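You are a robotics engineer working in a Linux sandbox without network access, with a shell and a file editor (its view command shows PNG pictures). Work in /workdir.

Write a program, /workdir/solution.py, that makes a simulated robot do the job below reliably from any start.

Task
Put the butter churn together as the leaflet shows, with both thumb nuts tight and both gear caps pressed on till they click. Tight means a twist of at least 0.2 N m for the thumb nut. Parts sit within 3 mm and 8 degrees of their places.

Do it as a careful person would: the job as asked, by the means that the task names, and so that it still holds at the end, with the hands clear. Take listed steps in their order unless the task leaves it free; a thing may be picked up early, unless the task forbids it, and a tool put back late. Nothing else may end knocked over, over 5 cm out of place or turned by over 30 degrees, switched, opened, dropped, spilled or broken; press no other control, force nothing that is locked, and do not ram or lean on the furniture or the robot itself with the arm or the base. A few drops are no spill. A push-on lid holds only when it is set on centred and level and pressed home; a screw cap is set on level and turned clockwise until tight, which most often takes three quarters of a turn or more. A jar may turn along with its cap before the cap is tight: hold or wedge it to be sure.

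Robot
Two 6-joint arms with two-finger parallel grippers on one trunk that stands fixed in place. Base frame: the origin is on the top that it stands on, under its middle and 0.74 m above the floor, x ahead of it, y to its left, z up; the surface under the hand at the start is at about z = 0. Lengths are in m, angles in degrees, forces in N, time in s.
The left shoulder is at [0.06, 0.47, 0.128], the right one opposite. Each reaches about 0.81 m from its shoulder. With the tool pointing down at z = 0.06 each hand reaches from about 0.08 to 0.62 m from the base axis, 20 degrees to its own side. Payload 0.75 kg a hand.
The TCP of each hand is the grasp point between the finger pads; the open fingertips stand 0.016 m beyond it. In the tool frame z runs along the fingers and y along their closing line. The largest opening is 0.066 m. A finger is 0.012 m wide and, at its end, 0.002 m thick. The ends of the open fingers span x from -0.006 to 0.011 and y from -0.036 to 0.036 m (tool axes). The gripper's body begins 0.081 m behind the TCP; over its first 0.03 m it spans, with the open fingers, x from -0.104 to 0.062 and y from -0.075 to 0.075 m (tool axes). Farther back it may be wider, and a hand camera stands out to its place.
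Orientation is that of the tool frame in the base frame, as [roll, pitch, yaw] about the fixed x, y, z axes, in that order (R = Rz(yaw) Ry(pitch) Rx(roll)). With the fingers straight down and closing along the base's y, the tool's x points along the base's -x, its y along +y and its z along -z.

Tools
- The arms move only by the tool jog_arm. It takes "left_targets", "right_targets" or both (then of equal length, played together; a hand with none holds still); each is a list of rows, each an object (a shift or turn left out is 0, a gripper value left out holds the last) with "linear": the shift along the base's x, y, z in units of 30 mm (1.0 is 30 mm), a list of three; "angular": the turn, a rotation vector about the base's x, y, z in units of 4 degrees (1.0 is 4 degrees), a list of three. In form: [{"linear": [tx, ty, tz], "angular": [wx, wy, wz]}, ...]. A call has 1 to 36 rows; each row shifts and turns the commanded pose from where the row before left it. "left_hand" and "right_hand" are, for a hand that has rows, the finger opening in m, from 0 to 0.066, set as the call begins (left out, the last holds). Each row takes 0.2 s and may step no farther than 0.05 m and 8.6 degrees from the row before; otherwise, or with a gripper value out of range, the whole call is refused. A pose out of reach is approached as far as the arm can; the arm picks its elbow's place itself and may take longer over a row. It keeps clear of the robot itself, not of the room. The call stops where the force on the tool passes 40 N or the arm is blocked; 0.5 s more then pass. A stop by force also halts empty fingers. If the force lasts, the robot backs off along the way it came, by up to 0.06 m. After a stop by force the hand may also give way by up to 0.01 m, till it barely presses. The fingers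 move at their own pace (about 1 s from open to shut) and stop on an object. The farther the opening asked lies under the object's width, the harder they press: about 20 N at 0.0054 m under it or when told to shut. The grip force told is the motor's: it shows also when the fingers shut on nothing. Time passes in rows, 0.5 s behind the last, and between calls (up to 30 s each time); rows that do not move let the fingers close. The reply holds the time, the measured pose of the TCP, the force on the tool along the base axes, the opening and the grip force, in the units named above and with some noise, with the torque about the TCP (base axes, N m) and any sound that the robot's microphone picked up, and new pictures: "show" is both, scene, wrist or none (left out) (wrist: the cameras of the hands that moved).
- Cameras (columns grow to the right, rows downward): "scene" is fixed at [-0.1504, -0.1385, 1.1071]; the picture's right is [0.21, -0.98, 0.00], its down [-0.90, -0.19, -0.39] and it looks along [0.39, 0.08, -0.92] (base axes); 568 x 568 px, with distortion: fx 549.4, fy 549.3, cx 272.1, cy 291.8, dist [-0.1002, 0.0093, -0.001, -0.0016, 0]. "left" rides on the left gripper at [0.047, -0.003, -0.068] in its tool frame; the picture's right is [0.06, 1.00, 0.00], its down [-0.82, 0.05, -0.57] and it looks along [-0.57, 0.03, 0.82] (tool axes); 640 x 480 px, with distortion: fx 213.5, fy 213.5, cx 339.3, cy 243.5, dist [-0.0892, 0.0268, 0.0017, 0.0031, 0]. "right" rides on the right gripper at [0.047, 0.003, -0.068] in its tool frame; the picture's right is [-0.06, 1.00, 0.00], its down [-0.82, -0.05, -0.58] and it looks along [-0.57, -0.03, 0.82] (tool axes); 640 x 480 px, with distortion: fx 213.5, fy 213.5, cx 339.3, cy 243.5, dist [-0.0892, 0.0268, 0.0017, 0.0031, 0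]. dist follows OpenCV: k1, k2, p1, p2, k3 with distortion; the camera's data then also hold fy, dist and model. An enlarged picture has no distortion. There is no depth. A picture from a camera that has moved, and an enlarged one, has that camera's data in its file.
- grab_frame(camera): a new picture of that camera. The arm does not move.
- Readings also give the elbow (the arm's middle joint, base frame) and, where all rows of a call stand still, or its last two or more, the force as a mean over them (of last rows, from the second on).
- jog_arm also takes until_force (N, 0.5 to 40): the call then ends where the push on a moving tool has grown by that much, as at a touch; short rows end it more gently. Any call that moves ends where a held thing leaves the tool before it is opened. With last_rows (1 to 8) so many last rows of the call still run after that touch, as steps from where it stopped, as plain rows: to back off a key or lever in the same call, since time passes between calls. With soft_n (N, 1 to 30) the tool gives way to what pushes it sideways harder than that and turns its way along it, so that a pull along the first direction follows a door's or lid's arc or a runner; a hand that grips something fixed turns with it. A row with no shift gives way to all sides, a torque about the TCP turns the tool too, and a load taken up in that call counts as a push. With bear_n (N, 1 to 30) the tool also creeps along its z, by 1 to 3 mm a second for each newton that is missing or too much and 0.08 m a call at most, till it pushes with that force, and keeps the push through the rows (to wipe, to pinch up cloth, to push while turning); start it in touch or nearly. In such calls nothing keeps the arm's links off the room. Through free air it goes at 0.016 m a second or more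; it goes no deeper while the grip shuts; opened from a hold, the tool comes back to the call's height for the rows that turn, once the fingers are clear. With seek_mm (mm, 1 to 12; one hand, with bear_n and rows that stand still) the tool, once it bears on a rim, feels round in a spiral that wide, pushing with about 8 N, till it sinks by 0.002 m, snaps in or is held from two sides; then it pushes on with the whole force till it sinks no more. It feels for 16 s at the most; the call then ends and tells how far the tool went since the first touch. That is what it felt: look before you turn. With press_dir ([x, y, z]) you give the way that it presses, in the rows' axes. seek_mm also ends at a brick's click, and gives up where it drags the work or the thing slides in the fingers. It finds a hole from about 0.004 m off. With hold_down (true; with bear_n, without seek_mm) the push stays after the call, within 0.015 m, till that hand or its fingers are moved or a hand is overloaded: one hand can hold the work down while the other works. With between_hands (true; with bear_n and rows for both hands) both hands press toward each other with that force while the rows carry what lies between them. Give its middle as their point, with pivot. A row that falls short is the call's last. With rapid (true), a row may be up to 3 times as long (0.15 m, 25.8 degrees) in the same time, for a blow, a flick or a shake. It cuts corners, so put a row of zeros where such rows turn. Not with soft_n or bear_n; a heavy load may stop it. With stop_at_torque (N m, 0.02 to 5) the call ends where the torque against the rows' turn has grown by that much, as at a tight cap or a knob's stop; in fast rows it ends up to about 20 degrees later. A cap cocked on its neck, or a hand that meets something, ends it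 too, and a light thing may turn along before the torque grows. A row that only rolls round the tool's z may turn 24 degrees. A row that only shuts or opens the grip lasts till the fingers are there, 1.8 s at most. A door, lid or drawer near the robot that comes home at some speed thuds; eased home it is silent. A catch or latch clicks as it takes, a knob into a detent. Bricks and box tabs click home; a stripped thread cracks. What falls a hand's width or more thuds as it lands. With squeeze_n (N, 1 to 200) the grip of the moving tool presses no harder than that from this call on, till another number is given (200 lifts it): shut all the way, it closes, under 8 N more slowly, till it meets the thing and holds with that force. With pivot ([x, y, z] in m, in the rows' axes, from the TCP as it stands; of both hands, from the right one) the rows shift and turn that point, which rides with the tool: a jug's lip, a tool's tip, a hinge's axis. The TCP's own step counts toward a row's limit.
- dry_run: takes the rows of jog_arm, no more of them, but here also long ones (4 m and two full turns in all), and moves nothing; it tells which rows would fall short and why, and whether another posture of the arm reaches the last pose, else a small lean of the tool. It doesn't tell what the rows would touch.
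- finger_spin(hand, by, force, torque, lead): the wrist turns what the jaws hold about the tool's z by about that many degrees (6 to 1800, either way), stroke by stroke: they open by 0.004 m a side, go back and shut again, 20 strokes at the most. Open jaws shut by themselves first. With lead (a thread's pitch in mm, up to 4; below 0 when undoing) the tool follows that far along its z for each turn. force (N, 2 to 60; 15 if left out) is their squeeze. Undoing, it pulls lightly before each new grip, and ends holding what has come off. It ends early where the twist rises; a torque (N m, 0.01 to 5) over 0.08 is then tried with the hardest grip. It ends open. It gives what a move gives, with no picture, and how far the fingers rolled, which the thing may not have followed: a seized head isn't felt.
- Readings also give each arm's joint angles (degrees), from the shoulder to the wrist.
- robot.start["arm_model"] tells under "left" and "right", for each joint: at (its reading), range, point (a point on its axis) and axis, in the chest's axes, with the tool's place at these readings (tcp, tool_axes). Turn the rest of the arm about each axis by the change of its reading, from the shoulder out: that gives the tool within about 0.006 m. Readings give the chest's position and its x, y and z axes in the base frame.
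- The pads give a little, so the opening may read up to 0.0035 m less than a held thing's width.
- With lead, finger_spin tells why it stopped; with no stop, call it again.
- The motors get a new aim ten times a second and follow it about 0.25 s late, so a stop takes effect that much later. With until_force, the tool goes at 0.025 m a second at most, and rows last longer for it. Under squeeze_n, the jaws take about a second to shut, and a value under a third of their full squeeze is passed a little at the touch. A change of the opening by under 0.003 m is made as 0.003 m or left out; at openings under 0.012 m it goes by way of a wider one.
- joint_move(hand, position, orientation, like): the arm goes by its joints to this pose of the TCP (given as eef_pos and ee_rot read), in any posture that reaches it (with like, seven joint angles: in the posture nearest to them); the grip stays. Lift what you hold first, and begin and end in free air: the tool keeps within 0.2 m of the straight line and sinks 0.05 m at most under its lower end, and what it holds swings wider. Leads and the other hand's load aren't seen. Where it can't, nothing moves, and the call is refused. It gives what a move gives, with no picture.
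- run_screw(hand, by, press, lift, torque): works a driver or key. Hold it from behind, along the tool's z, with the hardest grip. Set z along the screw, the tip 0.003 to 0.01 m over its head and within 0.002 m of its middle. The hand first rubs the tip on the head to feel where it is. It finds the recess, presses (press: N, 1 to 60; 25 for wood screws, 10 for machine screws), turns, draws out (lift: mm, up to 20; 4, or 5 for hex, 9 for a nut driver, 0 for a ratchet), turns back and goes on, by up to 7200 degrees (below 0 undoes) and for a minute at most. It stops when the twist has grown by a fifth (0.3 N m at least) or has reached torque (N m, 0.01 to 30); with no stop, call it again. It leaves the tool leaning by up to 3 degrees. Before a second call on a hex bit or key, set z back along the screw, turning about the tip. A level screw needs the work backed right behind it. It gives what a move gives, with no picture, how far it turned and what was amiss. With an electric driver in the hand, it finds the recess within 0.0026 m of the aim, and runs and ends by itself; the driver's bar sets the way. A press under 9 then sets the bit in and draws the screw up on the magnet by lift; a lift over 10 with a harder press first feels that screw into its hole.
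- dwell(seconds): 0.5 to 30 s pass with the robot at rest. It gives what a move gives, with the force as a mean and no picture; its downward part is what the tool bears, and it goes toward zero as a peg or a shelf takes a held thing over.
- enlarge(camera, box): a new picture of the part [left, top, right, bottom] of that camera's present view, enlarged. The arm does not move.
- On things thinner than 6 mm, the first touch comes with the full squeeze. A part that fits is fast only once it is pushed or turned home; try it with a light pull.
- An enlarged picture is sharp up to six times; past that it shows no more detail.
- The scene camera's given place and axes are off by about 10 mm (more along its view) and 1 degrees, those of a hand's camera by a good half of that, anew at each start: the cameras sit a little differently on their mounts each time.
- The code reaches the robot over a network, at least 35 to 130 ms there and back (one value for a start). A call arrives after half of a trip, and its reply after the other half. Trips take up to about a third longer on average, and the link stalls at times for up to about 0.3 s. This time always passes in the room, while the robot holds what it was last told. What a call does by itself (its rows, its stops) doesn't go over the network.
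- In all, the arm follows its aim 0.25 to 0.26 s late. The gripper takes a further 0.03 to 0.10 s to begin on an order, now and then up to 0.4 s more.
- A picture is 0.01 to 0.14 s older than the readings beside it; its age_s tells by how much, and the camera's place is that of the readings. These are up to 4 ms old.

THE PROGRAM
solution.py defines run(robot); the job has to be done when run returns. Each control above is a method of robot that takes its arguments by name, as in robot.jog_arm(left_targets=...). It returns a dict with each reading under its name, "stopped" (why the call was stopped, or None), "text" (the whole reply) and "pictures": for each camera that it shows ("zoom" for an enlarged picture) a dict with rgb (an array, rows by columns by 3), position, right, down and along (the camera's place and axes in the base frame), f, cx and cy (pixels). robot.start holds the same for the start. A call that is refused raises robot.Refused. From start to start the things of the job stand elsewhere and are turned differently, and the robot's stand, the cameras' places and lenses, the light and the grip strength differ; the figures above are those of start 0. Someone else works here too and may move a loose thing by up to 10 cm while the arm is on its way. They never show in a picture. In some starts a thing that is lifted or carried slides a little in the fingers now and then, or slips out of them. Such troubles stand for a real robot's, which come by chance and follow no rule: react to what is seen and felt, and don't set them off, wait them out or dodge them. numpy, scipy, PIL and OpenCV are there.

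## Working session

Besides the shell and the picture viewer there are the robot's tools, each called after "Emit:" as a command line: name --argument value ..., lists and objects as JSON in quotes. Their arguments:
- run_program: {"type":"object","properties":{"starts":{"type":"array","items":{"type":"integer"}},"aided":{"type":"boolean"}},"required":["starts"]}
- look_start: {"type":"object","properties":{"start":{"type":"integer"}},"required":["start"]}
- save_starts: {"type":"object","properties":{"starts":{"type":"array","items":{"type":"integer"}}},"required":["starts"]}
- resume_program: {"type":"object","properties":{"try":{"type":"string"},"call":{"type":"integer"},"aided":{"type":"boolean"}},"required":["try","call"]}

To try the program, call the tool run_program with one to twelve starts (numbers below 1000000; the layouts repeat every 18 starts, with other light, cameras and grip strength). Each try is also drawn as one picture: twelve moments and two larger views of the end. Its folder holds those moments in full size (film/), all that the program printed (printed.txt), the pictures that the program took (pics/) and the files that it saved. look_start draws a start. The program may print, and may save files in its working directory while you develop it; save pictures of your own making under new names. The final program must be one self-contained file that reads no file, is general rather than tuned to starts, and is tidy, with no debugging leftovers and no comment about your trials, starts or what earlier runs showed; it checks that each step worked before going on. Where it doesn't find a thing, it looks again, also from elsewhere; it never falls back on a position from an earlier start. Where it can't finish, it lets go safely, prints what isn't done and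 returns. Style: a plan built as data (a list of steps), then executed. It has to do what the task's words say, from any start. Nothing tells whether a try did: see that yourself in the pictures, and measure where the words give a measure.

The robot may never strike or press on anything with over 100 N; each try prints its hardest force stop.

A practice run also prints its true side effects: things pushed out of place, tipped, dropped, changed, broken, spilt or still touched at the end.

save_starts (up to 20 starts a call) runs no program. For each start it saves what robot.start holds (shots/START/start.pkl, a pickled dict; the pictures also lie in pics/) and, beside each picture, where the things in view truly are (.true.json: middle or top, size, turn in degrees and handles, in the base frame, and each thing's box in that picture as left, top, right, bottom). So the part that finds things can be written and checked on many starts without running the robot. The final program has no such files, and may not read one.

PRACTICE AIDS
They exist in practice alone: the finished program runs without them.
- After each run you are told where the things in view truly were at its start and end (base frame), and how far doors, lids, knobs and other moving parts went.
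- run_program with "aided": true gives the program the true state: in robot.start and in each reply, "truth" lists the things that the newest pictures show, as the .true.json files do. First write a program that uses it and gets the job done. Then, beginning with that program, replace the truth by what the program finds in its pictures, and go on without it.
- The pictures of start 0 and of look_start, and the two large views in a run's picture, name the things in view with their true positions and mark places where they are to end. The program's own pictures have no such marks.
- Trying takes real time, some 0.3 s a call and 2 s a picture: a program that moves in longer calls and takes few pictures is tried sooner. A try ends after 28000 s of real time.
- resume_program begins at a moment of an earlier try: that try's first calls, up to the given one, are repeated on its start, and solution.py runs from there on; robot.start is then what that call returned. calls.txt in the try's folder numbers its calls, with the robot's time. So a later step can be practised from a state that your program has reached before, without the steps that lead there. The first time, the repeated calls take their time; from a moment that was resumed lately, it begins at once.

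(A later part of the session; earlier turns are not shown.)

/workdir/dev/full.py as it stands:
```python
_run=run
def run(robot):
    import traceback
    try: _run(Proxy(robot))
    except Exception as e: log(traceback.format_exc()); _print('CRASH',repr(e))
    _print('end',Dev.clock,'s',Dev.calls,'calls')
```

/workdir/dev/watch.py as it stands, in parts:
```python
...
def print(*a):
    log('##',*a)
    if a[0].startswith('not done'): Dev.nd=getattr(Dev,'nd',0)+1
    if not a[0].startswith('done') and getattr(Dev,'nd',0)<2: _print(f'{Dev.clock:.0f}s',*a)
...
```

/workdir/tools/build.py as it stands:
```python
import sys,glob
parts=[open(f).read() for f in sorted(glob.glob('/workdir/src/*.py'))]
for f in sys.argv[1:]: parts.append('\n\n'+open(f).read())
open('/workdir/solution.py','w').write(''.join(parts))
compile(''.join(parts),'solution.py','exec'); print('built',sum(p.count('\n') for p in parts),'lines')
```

```bash
cd /workdir && cat src/50_calibrate.py src/72_search.py; sed -n '1,/^def measure_load/p' src/70_measure.py; sed -n '/^def measure_churn/,$p' src/70_measure.py
```

```text
# ---------------------------------------------------------------- calibration

class Map:
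    """A grid over the table's top."""

    def __init__(self, low, high, pitch):
        self.low, self.pitch = np.array(low, float), pitch
        self.points = np.stack(np.meshgrid(*(np.arange(a, b, pitch) for a, b in zip(low, high)), indexing="ij"), -1)

    def sample(self, view, image, height):
        """The image laid out on the grid at that height, and where the view really shows it."""
        points = np.dstack([self.points, np.full(self.points.shape[:2], height)])
        pixels = view.project(points).astype(np.float32)
        ahead = unit(points - view.eye) @ view.frame[:3, 2] > 0.5
        free = cv2.remap(view.free, pixels, None, cv2.INTER_NEAREST) > 0
        return cv2.remap(image, pixels, None, cv2.INTER_LINEAR), ahead & free

    def stencil(self, shape, reach):
        """A function of x and y, sampled at this grid's pitch."""
        steps = np.arange(-(reach // self.pitch), reach // self.pitch + 1) * self.pitch
        return shape(np.stack(np.meshgrid(steps, steps, indexing="ij"), -1)).astype(np.float32)


def fit_fingers(view, opening):
    """Where the fingers are in a view that has the camera's told place on the hand. They may be
    much nearer or farther than told."""
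    edges = finger_edges(opening)
    sight = unit(FINGERTIP - view.eye)
    hits = [hit for along in range(-36, 37, 3) for hit in slide(view, edges, pose(along * sight), 24)]
    guesses = [place for _, place in sorted(hits, key=lambda hit: -hit[0])[:8]] + [np.eye(4)]
    return max((fit([view], edges, guess, firmness(8, 8, 3, 3), (24, 14, 9, 6, 4, 3, 2)) for guess in guesses),
               key=lambda found: found.score)


def locate_camera(arm):
    """Finds how the camera sits on the hand from its view of the fingers."""
    view = arm.picture(apply(arm.tool, (5, 0, 0)), 54)
    view.frame, view.screens = arm.told_mount, []
    found = fit_fingers(view, arm.opening)
    if found.score > arm.mount_score:
        arm.mount, arm.mount_score = inverse(found.place) @ arm.told_mount, found.score


def tone(view):
    """The view's redness, blueness and brightness."""
    return np.log(view.image.blurred(0.6) + 8) @ np.float32([[1, 0, 1 / 3], [-1, -1, 1 / 3], [0, 1, 1 / 3]])


def table_tone(views):
    """The tone of the table, which fills most of the brighter half of a view."""
    shown = (tone(view)[view.free > 0] for view in views)
    return np.median([np.median(tones[tones[:, 2] > np.median(tones[:, 2])], 0) for tones in shown], 0)


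def board_view(view, table):
    """The view with the boards, which are darker and redder than the table, in white on black. The
    red lid counts as hiding them."""
    redness, _, light = np.moveaxis(cv2.blur(tone(view), (3, 3)) - table, 2, 0)
    mask = np.uint8((light < -0.33) & (redness > -0.07 - 0.12 * light))
    mask = cv2.morphologyEx(cv2.morphologyEx(mask, cv2.MORPH_OPEN, np.ones((5, 5))), cv2.MORPH_CLOSE, np.ones((9, 9)))
    result = copy(view)
    result.image = Image(np.dstack([200 * mask] * 3))
    result.free = view.free * cv2.erode(np.uint8(redness < 0.7), np.ones((13, 13)))
    return result


def on_feet(arms, points, margin):
    feet = [(arm.linkage.shoulder, 100) for arm in arms] + [(0 * Z, 60)]
    return np.any([np.linalg.norm(points[..., :2] - foot[:2], axis=-1) < radius + margin for foot, radius in feet], 0)


def guess_boards(arms, views):
    """The two boards' rough places: the dasher board is the one farther left."""
    table = Map((20, -760), (600, 600), 8)
    votes, looks = np.zeros((2, *table.points.shape[:2]), np.float32)
    for view in views:
        mask, seen = table.sample(view, view.image.rgb[..., 0], BOARD_HEIGHT)
        votes += seen * (mask / 100 - 1)
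        looks += seen
    votes[on_feet(arms, table.points, 0)] = 0

    def square(spin, points):
        reach = np.abs(points @ turn(Z, spin)[:2, :2]).max(-1)
        return (reach < 120) - 1.0 * ((reach > 140) & (reach < 165))

    turns = range(-130, -49, 5)
    scores = np.array([cv2.filter2D(votes / (looks + 0.5), -1, table.stencil(partial(square, spin), 240),
                                    borderType=cv2.BORDER_CONSTANT) for spin in turns])
    places = []
    for _ in BOARDS:
        spin, *cell = np.unravel_index(scores.argmax(), scores.shape)
        middle = table.points[tuple(cell)]
        places.append(shift(*middle) @ turn(Z, turns[spin]))
        scores[:, np.linalg.norm(table.points - middle, axis=2) < 250] = -np.inf
    return dict(zip(BOARDS, sorted(places, key=lambda place: -place[1, 3])))


def calibrate(arms, views):
    """Finds the offsets of both arms' joints together with the boards' places, so that the
    boards' edges fit in all views. Gives those places and how well the worse one fits."""
    tables = {arm: table_tone([view for view in views if view.arm is arm]) for arm in arms}
    masks = [board_view(view, tables[view.arm]) for view in views]
    guesses = guess_boards(arms, masks)
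    spread = np.r_[[1.5, 0.7, 0.7, 3, 1.5, 3, 0.3, 0.3, 0.3, 0.15, 0.15, 0.15] * 2, [40, 40, 8] * 2]

    def arrange(values):
        for arm, own in zip(arms, values[:24].reshape(2, 12)):
            arm.offsets, arm.flange = own[:6], pose(own[6:9], rotation(np.radians(own[9:])))
        boards = [guess @ shift(x, y) @ turn(Z, spin)
                  for guess, (x, y, spin) in zip(guesses.values(), values[24:].reshape(2, 3))]
        return boards, [view.arm.true(view.reading) @ view.arm.mount for view in views]

    values = np.zeros(len(spread))
    for reach in (40, 40, 28, 20, 14, 14, 10, 10, 8, 8, 8, 7, 7, 7, 7, 7, 7, 6, 6, 5, 5, 4, 4, 3, 3, 2.5, 2.5):
        nudged = [arrange(values + step) for step in 1e-3 * np.eye(len(values))]
        boards, cameras = arrange(values)
        matrix, pull, scores = np.diag(spread ** -2.0), -values / spread ** 2, [[0], [0]]
        for (i, view), (j, shape) in product(enumerate(masks if reach > 7 else views), enumerate(BOARDS.values())):
            view.frame = cameras[i]
            trace = Trace(view, shape, boards[j], limit=200)
            if len(trace.points) < 10:
                continue
            width = 0.4 * reach
            gaps, trust, best = trace.search(reach).pulls(boards[j], width)
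            slopes = trace.jacobian(boards[j]) @ np.array(
                [difference(boards[j], cameras[i] @ inverse(c[i]) @ b[j]) * 1e3 for b, c in nudged]).T
            weighted = slopes.T * trace.weight * trace.contour * trust / (9 * width ** 2)
            matrix, pull = matrix + weighted @ slopes, pull + weighted @ gaps
            scores[j].extend(best[trace.contour])
        values += np.linalg.solve(matrix, pull)
    boards, _ = arrange(values)
    for view in views:
        view.arm.posed(view)
    return dict(zip(BOARDS, boards)), min(map(np.mean, scores))


# ---------------------------------------------------------------- searching the table

LOOKOUTS = ((280, 620, 15), (300, 470, 0), (190, 310, 0), (330, 290, 45), (350, 100, -10), (200, 90, -50),
            (250, 260, -80))
LEFT_LIMIT, WORK_WIDTH = 535, 330
HUES = {  # redness and blueness as compared with the table's, and their spread
    "red": (1.09, 0.05, 0.3), "green": (-0.85, -0.43, 0.3), "blue": (-0.46, 0.75, 0.25), "brass": (0.02, -0.5, 0.18),
    "white": (-0.14, 0.28, 0.1), "table": (0.03, 0.02, 0.13), "drab": (0.03, 0.02, 0.35),
}


def look_around(scene):
    """A round of pictures from both hands; each round is taken from somewhat other places."""
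    dx, dy = polar(25 * (scene.surveys > 0), 137.5 * scene.surveys)
    swivel = 15 * ((scene.surveys + 1) % 3 - 1)
    scene.surveys += 1
    views = []
    for arm in scene.arms:
        scene.park(arm)
    for arm, side in zip(scene.arms, (1, -1)):
        for x, y, azimuth in LOOKOUTS:
            if arm.mount_score < 0.85:
                locate_camera(arm)
            scene.travel(arm, upright((x + dx, min(side * y + dy, LEFT_LIMIT), 255), side * azimuth + swivel), 66)
            views.append(arm.survey_picture())
    return views


def tones(scene, views):
    """For each view an image of redness, blueness and brightness, as compared with the table's."""
    sides = [place[1, 3] for place in scene.boards.values()]
    table = Map((100, min(sides) - 150), (460, max(sides) + 150), 8)
    bare = scene.ground(np.dstack([table.points, table.points[..., :1]])) == 0
    images = [tone(view) for view in views]
    samples = {arm: [] for arm in scene.arms}
    for view, image in zip(views, images):
        flat, seen = table.sample(view, image, 0)
        samples[view.arm].append(flat[seen & bare])
    medians = {arm: np.median(np.vstack(found), 0) for arm, found in samples.items()}
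    return [image - medians[view.arm] for view, image in zip(views, images)]


class Chart(Map):
    """What a round of pictures shows at one height, seen from above: how much each spot has each
    hue and, as "wood", how much it stands out from its ground."""

    def __init__(self, scene, views, images, low, high, height):
        super().__init__(low, high, 2)
        self.height = height
        self.ground = scene.ground(np.dstack([self.points, self.points[..., :1]])).astype(np.float32)
        plain = cv2.morphologyEx(self.ground, cv2.MORPH_GRADIENT, np.ones((9, 9))) == 0
        self.cues, total = dict.fromkeys([*HUES, "wood"], 0), 0.02
        for view, image in zip(views, images):
            flat, seen = self.sample(view, image, height)
            redness, blueness, light = np.moveaxis(flat, 2, 0)
            aslant = np.sum((self.points - view.eye[:2]) ** 2, 2, dtype=np.float32) / (view.eye[2] - height) ** 2
            weight = seen / (1 + aslant) ** 3
            total += weight
            for hue, (red, blue, spread) in HUES.items():
                self.cues[hue] += weight * np.exp(-((redness - red) ** 2 + (blueness - blue) ** 2) / (2 * spread ** 2))
            board = self.ground == BOARD_HEIGHT
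            for region in (seen & board, seen & ~board):
                light = light - region * (np.median(light[region]) if region.any() else 0)
            level = cv2.medianBlur(np.clip(128 + 100 * light * seen, 0, 255).astype(np.uint8), 35) / 100 - 1.28
            self.cues["wood"] += weight * np.where(plain, np.clip(np.abs(light - level) / 0.22 - 0.25, 0, 1), 0.15)
        self.cues = {name: np.float32(cue / total) for name, cue in self.cues.items()}
        self.cues["foreign"], dyed = (np.float32(1 - 0.02 / total - self.cues[hue]) for hue in ("table", "drab"))
        self.cues["brass"] += 0.4 * self.cues["white"]
        busy = ((dyed > 0.5) | (self.cues["wood"] > 0.5) & (self.ground == 0)) & ~on_feet(scene.arms, self.points, 15)
        self.cloth = np.uint8(busy)
        for operation, size in ((cv2.MORPH_CLOSE, 13), (cv2.MORPH_OPEN, 21)):
            disc = cv2.getStructuringElement(cv2.MORPH_ELLIPSE, (size, size))
            self.cloth = cv2.morphologyEx(self.cloth, operation, disc)

    def match(self, cue, shape, reach):
        """How much more of the cue lies where the shape is 1 than where it is -1, for each spot."""
        stencil = self.stencil(shape, reach)
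        stencil = np.where(stencil > 0, 1 / np.sum(stencil > 0), stencil / np.sum(stencil < 0))
        return cv2.filter2D(self.cues[cue], -1, stencil, borderType=cv2.BORDER_CONSTANT)

    def hints(self, kind):
        """Score, middle and turn of the spots that look like a part of that kind."""
        lying = [turn(Z, spin) @ turn(Y, 90) for spin in range(0, 180, 9)]
        turns = {PADDLE: spins(kind), SHAFT: lying}.get(kind, [np.eye(4)])

        def outline(axes, points):
            below = np.c_[points.reshape(-1, 2), np.full(points[..., 0].size, -100)]
            inside = kind.shape.hides(apply(inverse(axes), below) + kind.middle, 1e6 * axes[2, :3])
            inside = inside.reshape(points.shape[:2])
            away = cv2.distanceTransform(np.uint8(~inside), cv2.DIST_L2, 3) * self.pitch
            return inside - 1.0 * ((away > 5) & (away < 16))

        scores = np.array([self.match(kind.hue, partial(outline, axes), int(kind.size) + 16) for axes in turns])
        best = scores.max(0)
        cells = np.argwhere((best == cv2.dilate(best, np.ones((13, 13)))) & (best > 0.1))
        on_ground = self.ground + (5 if kind is SHAFT else kind.height / 2)
        heights = on_ground if self.height < 20 else np.full_like(best, self.height)
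        return [(best[i, j], np.r_[self.points[i, j], heights[i, j]], turns[scores[:, i, j].argmax()])
                for i, j in cells]


def nearest_views(views, point, count=3):
    seeing = [view for view in views if view.shows(np.array([point]))[0]] or views
    return sorted(seeing, key=lambda view: np.linalg.norm(view.eye - point))[:count]


def votes(view, shape, place, shifts):
    """How well the shape's edges lie on the picture's, for each shift in a grid of them."""
    trace = Trace(view, shape, place, limit=120)
    if len(trace.points) < 8:
        return np.zeros(shifts.shape[:2])
    layers = np.array(view.image.edge_layers(3)) * view.free[::3, ::3]
    pixels = np.float32(view.project(apply(place, trace.points)[:, None, None] + shifts) / 3)
    return sum(weight * cv2.remap(layers[direction], grid, None, cv2.INTER_LINEAR)
               for weight, direction, grid in zip(trace.weight, trace.directions, pixels))


def find_stand(scene, views):
    """The stand is looked for round its last place or, at first, between the boards."""
    middle = pose(np.mean([place[:3, 3] for place in scene.boards.values()], 0)) @ turn(Z, -90)
    if not scene.fitted():
        scene.things.insert(0, Thing(STAND, middle, fitted=True))
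    last, shape = scene.fitted(STAND)[0].place, churn_shape(scene)
    near, guesses = nearest_views(views, last[:3, 3], 6), [last @ turn(Z, spin) for spin in range(-40, 41, 4)]
    shifts = np.pad(Map((-128, -128), (129, 129), 4).points, ((0, 0), (0, 0), (0, 1)))
    scores = np.array([sum(votes(view, shape, guess, shifts) for view in near) for guess in guesses])
    best = np.unravel_index(np.argsort(-scores, None)[:8], scores.shape)
    starts = [pose(shifts[i, j]) @ guesses[spin] for spin, i, j in zip(*best)]
    found = best_fit(near[:5], shape, starts, firmness(15, 1, 0.1, 5), 0, reaches=(10, 6, 4, 3, 2))
    if found.score < 0.25:
        raise Lost("the stand is not to be seen")
    move_churn(scene, found.place)


def find_leaflet(chart):
    """The place of the middle of the leaflet's foot."""
    def foot(spin, points):
        ahead, aside = np.moveaxis(points @ turn(Z, spin)[:2, :2], -1, 0)
        behind, before = (ahead > 4) & (ahead < 40), (ahead < -4) & (ahead > -40)
        within, beside = np.abs(aside) < 205, np.abs(np.abs(aside) - 270) < 50
        return (behind & within) - 1.0 * (before & within | behind & beside)

    turns = range(-15, 16, 3)
    scores = np.array([chart.match("foreign", partial(foot, spin), 330) for spin in turns])
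    scores *= chart.points[..., 0] > 400
< truncated lines 284-285 >
... turns[spin])


def out_of_bounds(scene, leaflet, points):
    """Which points lie on the robot's feet or behind the leaflet's foot."""
    ahead, aside, _ = apply(inverse(leaflet), points).T
    return (ahead > 0) & (np.abs(aside) < 260) | on_feet(scene.arms, points, 5)


def find_clutter(scene, chart, leaflet):
    """Balls for the leaflet and for other large things that have no part in the job."""
    heights = np.minimum(3 * chart.pitch * cv2.distanceTransform(chart.cloth, cv2.DIST_L2, 3), 55)[::5, ::5]
    points = np.dstack([chart.points[::5, ::5], heights - 5])[heights > 0]
    keep = ~out_of_bounds(scene, leaflet, points)
    for thing in scene.things:
        keep &= np.linalg.norm((points - thing.middle)[:, :2], axis=1) > thing.kind.size + 25
    return np.vstack([placed(leaflet, LEAFLET_BALLS), np.c_[points[keep], np.full(keep.sum(), 5)]])


def find_parts(scene, views, charts, leaflet, wanted):
    """Puts a thing into the scene for each of the kinds, at its likeliest spot."""
    stand = scene.fitted(STAND)[0]
    cloth = cv2.blur(np.float32(charts[0].cloth), (35, 35))

    def explains(other, kind, middle):
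        similar = kind.hue in (other.kind.hue, "wood") or {kind, other.kind} <= {*LOOKALIKES, WHEEL}
        reach = 8 if other.fitted and middle[2] > 20 else other.kind.radius + 8
        return similar and np.linalg.norm(other.middle - middle) < reach

    def credit(kind, score, middle):
        taken = any(explains(other, kind, middle) for other in scene.things)
        bearing = kind is BUSHING and middle[2] < 110 and np.linalg.norm((middle - stand.middle)[:2]) < 62
        aside = min(abs(middle[1] - board[1, 3]) for board in scene.boards.values()) > WORK_WIDTH
        if taken or bearing or aside or out_of_bounds(scene, leaflet, middle):
            return 0
        cell = tuple(np.clip((middle[:2] - charts[0].low) / charts[0].pitch, 0, np.array(cloth.shape) - 1).astype(int))
        amid_cloth = cloth[cell] ** 2 * (kind not in (LID, WHEEL) and middle[2] < 25)
        return score * 0.3 ** (scene.letdowns(kind, middle) + 3 * amid_cloth + (middle[2] > 25) / 3)

    def sightings(kind):
        hints = [hint for chart in (charts if kind.hue != "wood" else charts[:1]) for hint in chart.hints(kind)]
        if kind is SHAFT:
            hints.append((1, apply(scene.boards["dasher board"], (*HOLDER, HOLDER_FLOOR)) + kind.middle, np.eye(4)))
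        rated = sorted(((credit(kind, *hint[:2]), *hint[1:]) for hint in hints), key=lambda hint: -hint[0])
        for rating, middle, axes in [hint for hint in rated[:7] if hint[0] > 0.05 * rated[0][0]]:
            turns = [axes, axes @ turn(Y, 180)] if axes[2, 2] < 0.5 else [axes] if kind is PADDLE else spins(kind)
            guesses = [pose(middle) @ axes @ pose(-kind.middle) for axes in turns]
            found = best_fit(nearest_views(views, middle), kind.shape, guesses, firmness(5, 3, 3, 6), 8, reaches=FAR)
            yield np.log(found.score * rating + 1e-6), Thing(kind, found.place)

    def worth(choice):
        things = [thing for _, thing in choice if thing]
        clashes = sum(np.linalg.norm(a.middle - b.middle) < a.kind.radius + 4 for a, b in combinations(things, 2))
        return sum(value for value, _ in choice) - 100 * clashes

    for group in ((LID,), (WHEEL,), (CAP,), (SPACER,), LOOKALIKES, (SHAFT,), (PADDLE,)):
        seen = {kind: [*sightings(kind), (-20, None)] for kind in group if kind in wanted}
        choice = max(product(*(seen[kind] for kind in wanted if kind in group)), key=worth)
        scene.things += [thing for _, thing in choice if thing]


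def study(scene, views, wanted):
    find_stand(scene, views)
    scene.things = [thing for thing in scene.things if thing.fitted or thing in scene.seated.values()]
    images = tones(scene, views)
    middle = scene.fitted(STAND)[0].middle[:2]
    charts = [Chart(scene, views, images, (10, -830), (640, 830), 15)]
    if scene.surveys > 1:
        for height in (32, 60, 85, 110, 135, 155):
            charts.append(Chart(scene, views, images, middle - 130, middle + 130, height))
    leaflet = find_leaflet(charts[0])
    find_parts(scene, views, charts, leaflet, wanted)
    scene.clutter = find_clutter(scene, charts[0], leaflet)
    return charts, leaflet


def survey(scene, wanted):
    """Looks over the whole table for the boards, the stand, the leaflet and the wanted kinds of parts."""
    views = look_around(scene)
    boards, score = calibrate(scene.arms, views)
    if score < 0.4:
        raise Lost("the boards are not to be seen")
    scene.boards = boards
    study(scene, views, wanted)


# ---------------------------------------------------------------- close looks

CLOSE, FAR = (16, 10, 7, 5, 3), (6, 4, 3, 2.5, 2)
VIEWPOINTS = [(0, 0), *polar(22, np.arange(4) * 90), *polar(45, np.arange(8) * 45 + 22), *polar(75, np.arange(8) * 45)]


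def merit(found):
    return (found.score - 0.15) * found.count ** 0.4


def rough_fits(views, shape, guesses, prior, reach, screens, reaches):
    """Fits from the guesses and from their likeliest shifts by up to `reach` mm, each with its
    guess; the best comes first."""
    starts = [(guess, guess) for guess in guesses] if len(guesses) < 20 else []
    shifted = [(score, guess, place) for guess in guesses if reach
               for score, place in slide(views[0], shape, guess, reach, screens, keep=2)]
    starts += [entry[1:] for entry in sorted(shifted, key=lambda entry: -entry[0])[:24]]
    found = [(fit(views, shape, place, prior, reaches, screens, guess), guess)
             for guess, place in starts or [(guesses[0], guesses[0])]]
    return sorted(found, key=lambda pair: -merit(pair[0]))


def best_fit(views, shape, guesses, prior, reach, screens=(), reaches=CLOSE):
    rough = rough_fits(views, shape, guesses, prior, reach, screens, reaches[:2])
    fine = [fit(views, shape, found.place, prior, reaches[2:], screens, guess) for found, guess in rough[:5]]
    for found in fine:
        singles = [fit([view], shape, found.place, firmness(0.5, 0.5, 0.3, 0.3), reaches[2:], screens)
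                   for view in views]
        found.score = sum(one.score * one.count for one in singles) / (sum(one.count for one in singles) + 1e-9)
    return max(fine, key=merit)


def triangulate(views, kind, place, reach, screens):
    """Moves the part to where the views' lines of sight to it meet. Gives that place, and the views
    each moved by the little that its line misses it."""
    middle, lines = apply(place, kind.middle), []
    for view in views:
        found, _ = rough_fits([view], kind.shape, [place], firmness(5, 5, 2, 2), reach, screens, CLOSE[1:4])[0]
        point = apply(found.place, kind.middle)
        ray = unit(point - view.eye)
        lines.append((np.eye(3) - np.outer(ray, ray), point - middle))
    way = np.linalg.solve(sum(across for across, _ in lines) + 0.003 * np.eye(3),
                          sum(across @ point for across, point in lines))
    misses = [limited(across @ (way - point), 1.3) for across, point in lines]
    return pose(way) @ place, [view.shifted(miss) for view, miss in zip(views, misses)]


def spun(kind, place):
    """The place, and those near it that a fit could not tell from it by itself."""
    shares = (0, -1, 1) if 0 < kind.ripple < 45 else (0,)
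    return [place @ turn(Z, share * kind.ripple / 3) for share in shares]


def insight(view, shape, place, point, radius):
    """How much the shape's edges near that point tell of its position, as an information matrix.
    It counts for little unless the picture holds all that is near."""
    trace = Trace(view, shape, place, limit=400)
    if not len(trace.points):
        return 1e-3 * np.eye(3)
    near = np.exp(-np.sum((apply(place, trace.points) - point) ** 2, 1) / radius ** 2)
    whole = view.shows(point + radius * np.vstack([np.eye(3), -np.eye(3)])).mean() ** 6
    slopes = trace.jacobian(place)[:, :3]
    return whole * (slopes.T * trace.weight * near) @ slopes + 1e-3 * np.eye(3)


def stereo(scene, arm, base, shape, place, points, radius):
    """Takes pictures of the shape round each of the points, from those two poses near `base` that
    tell most. The last ones taken come first."""
    obstacles, options = scene.obstacles(), []
    for offset in VIEWPOINTS:
        tools = (shift(*offset, up) @ base for up in (0, 20, 45, 80))
        tool = next((t for t in tools if arm.slack(t) > 2 and scene.travel_room(arm, t, obstacles) > 17), None)
        if tool is not None:
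            view = arm.foreseen(tool)
            options.append((tool, np.array([insight(view, shape, place, point, 0.7 * radius) for point in points])))
    pairs = sorted(combinations(options, 2), key=lambda two: np.einsum("kii->", np.linalg.inv(two[0][1] + two[1][1])))
    pair = next((two for two in pairs[:40] if all(arm.reaches(tool) for tool, _ in two)), None)
    if pair is None:
        raise Setback("there is no place to look from")
    views = []
    for tool, _ in sorted(pair, key=lambda option: -gap(option[0], base)):
        scene.travel(arm, tool)
        views += [arm.picture(point, radius) for point in points]
    return views[::-1]


def spins(kind):
    """Turns about the part's axis, so many that a fit from one of them finds the true one."""
    span = kind.period or kind.ripple
    if not span:
        return [np.eye(4)]
    return [turn(Z, spin) for spin in np.arange(0, span, np.clip(kind.ripple / 3, span / 32, 15))]


def tumbles(kind):
    """Turns to all the directions that the part's axis may have."""
    count = int(np.clip(0.12 * kind.size ** 2, 70, 400)) if kind.tumble > 45 else 170
    heights = 1 - 2 * (np.arange(count) + 0.5) / count
    directions = np.c_[polar(np.sqrt(1 - heights ** 2), 137.508 * np.arange(count)), heights]
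    rolls = spins(kind)[:{GEAR: 3, NUT: 1, SHAFT: 1}.get(kind)]
    return [swing(Z, direction) @ roll for direction in directions if angle_between(direction, Z) < kind.tumble + 3
            for roll in rolls]


def mistakable(kind):
    """Moves that leave much of the part's outline as it was."""
    if kind is SHAFT:
        return [shift(z=along) @ kind.turned(turn(X, flip)) for along in range(-24, 25, 6) for flip in (0, 180)]
    return spins(kind) + ([kind.turned(turn(X, 180))] if kind.tumble == 180 else [])


def find_pose(views, kind, guesses, reach, screens, rating):
    """Finds how a part of that kind lies: in each view alone, and then in all of them."""
    vague, rough = firmness(10, 10, 12, 8), firmness(4, 4, 8, 8)
    leads = [found.place for view in views
             for found, _ in rough_fits([view], kind.shape, guesses, vague, reach, screens, CLOSE[:3])[:2]]
    best = []
    for _ in range(2):
        options = [triangulate(views, kind, place, reach, screens) for place in leads]
        options = [(fit(seen, kind.shape, place, rough, CLOSE, screens), seen) for place, seen in options]
        found, seen = max(options + best, key=lambda option: rating(option[0]))
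        best = [(found, seen)]
        others = [found.place @ move for move in mistakable(kind)]
        leads = [best_fit(seen, kind.shape, others, firmness(4, 4, 5, 5), 3, screens).place]
    return found if kind is not GEAR else keyed(seen, found, screens)


def keyed(views, gear, screens=()):
    """The gear's fit, turned by whole teeth so that its square hole fits too."""
    firm = firmness(0.1, 0.1, 0.1, 0.5)
    scores = {spin: fit(views, GEAR_HOLE, gear.place @ turn(Z, spin), firm, (4, 3), screens).score
              for spin in (0, -GEAR.ripple, GEAR.ripple)}
    gear.place = gear.place @ turn(Z, max(scores, key=lambda spin: scores[spin] + 0.06 * (spin == 0)))
    return gear


def measure_loose(scene, arm, thing, base):
    """Finds how a loose part lies, and makes sure that it is the right part."""
    views = stereo(scene, arm, base, thing.kind.shape, thing.place, [thing.middle], 1.15 * thing.kind.size + 16)
    thing.place, thing.seen_by = recognise(scene, views, thing), arm


def recognise(scene, views, thing):
    """The part's place in close views. A place where nothing would hold it up is believed less."""
    kind = thing.kind
    screens = [(other.kind.shape, other.place) for other in scene.fitted() if gap(other.place, thing.place) < 200]

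    def rating(found):
        return merit(found) * (1 if scene.bears(kind, found.place, thing) else 0.5)

    def margin(found):
        plain = kind.size > 30 and angle_between(found.place[:3, 2], Z) < 12
        needed = 0.6 if not scene.bears(kind, found.place, thing) else 0.38 if plain else 0.46
        return found.score - needed + 0.04 * min(scene.letdowns(kind, thing.middle), 2)

    def search(other, middle, turns, reach=18):
        guesses = [scene.rested(other, pose(middle) @ axes @ pose(-other.middle)) for axes in turns]
        return find_pose(views, other, guesses, reach, screens, rating)

    known = pose(axes=thing.place)
    leaning = [turn(np.r_[polar(1, 45 * i), 0], tip) @ known for i in range(8) for tip in (7, 14) if kind.size > 30]
    found = search(kind, thing.middle, spun(kind, known) + spins(kind) + leaning)
    if margin(found) < 0.06 or kind.size < 20 and angle_between(found.place[:3, 2], Z) > 4:
        found = max(found, search(kind, thing.middle, tumbles(kind)), key=rating)
    middle = apply(found.place, kind.middle)
    rivals = [search(other, middle, [pose(axes=found.place) @ spin for spin in spins(other)[:3]], 4)
              for other in LOOKALIKES if kind in LOOKALIKES and other is not kind]
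    twins = [other for other in scene.fitted(kind) if np.linalg.norm(other.middle - middle) < 12]
    if margin(found) < 0 or found.count < 70 or twins or any(rival.score > found.score + 0.05 for rival in rivals):
        scene.false_hints.append((kind, thing.middle))
        raise Lost(f"the {kind.name} is not where it was seen")
    return kind.alike(found.place, swing(Z, Z + 0.3 * scene.homeward(middle)))


def measure_load(arm):
def measure_churn(scene, views, spin, reach, screens=()):
    """Finds the place of the stand with all that is on it; `spin` is how well its turn is known."""
    shape, place = churn_shape(scene), scene.fitted(STAND)[0].place
    level = pose(place[:3, 3]) @ turn(Z, heading(place))
    guesses = [level @ turn(Z, share * spin) for share in ((0, -2, 2) if spin > 1 else (0,))]
    found = best_fit(views, shape, guesses, firmness(reach / 2, 1.5, 0.05, spin), reach, screens)
    if found.score < 0.24:
        raise Lost("the stand is not where it was")
    move_churn(scene, found.place)


def move_churn(scene, place):
    correction = place @ inverse(scene.fitted(STAND)[0].place)
    for thing in {*scene.fitted(), *scene.seated.values()}:
        thing.place = correction @ thing.place


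def measure_fitted(scene, views, thing, guesses, prior, reach):
    screens = [(other.kind.shape, other.place) for other in scene.fitted() if other is not thing]
    return best_fit(views, thing.kind.shape, guesses, prior, reach, screens)
```

```bash
cd /workdir && python3 tools/build.py dev/harness.py dev/watch.py dev/full.py && timeout 500 python3 tools/mock.py 1 | grep -c '^done'; python3 tools/build.py && python3 -m pyflakes solution.py 2>&1 | head; python3 -c "import solution; print(len(solution.PLAN))"; grep -n -i 'truth\|pickle\|open(\|start [0-9]\|trial' solution.py | head; md5sum solution.py; mkdir -p keep; cp solution.py keep/v1.py
```

```text
built 2635 lines
13
built 2488 lines
python3.13: No module named pyflakes
16
2e5ae975dd36c556e677d54adfffd901  solution.py
```

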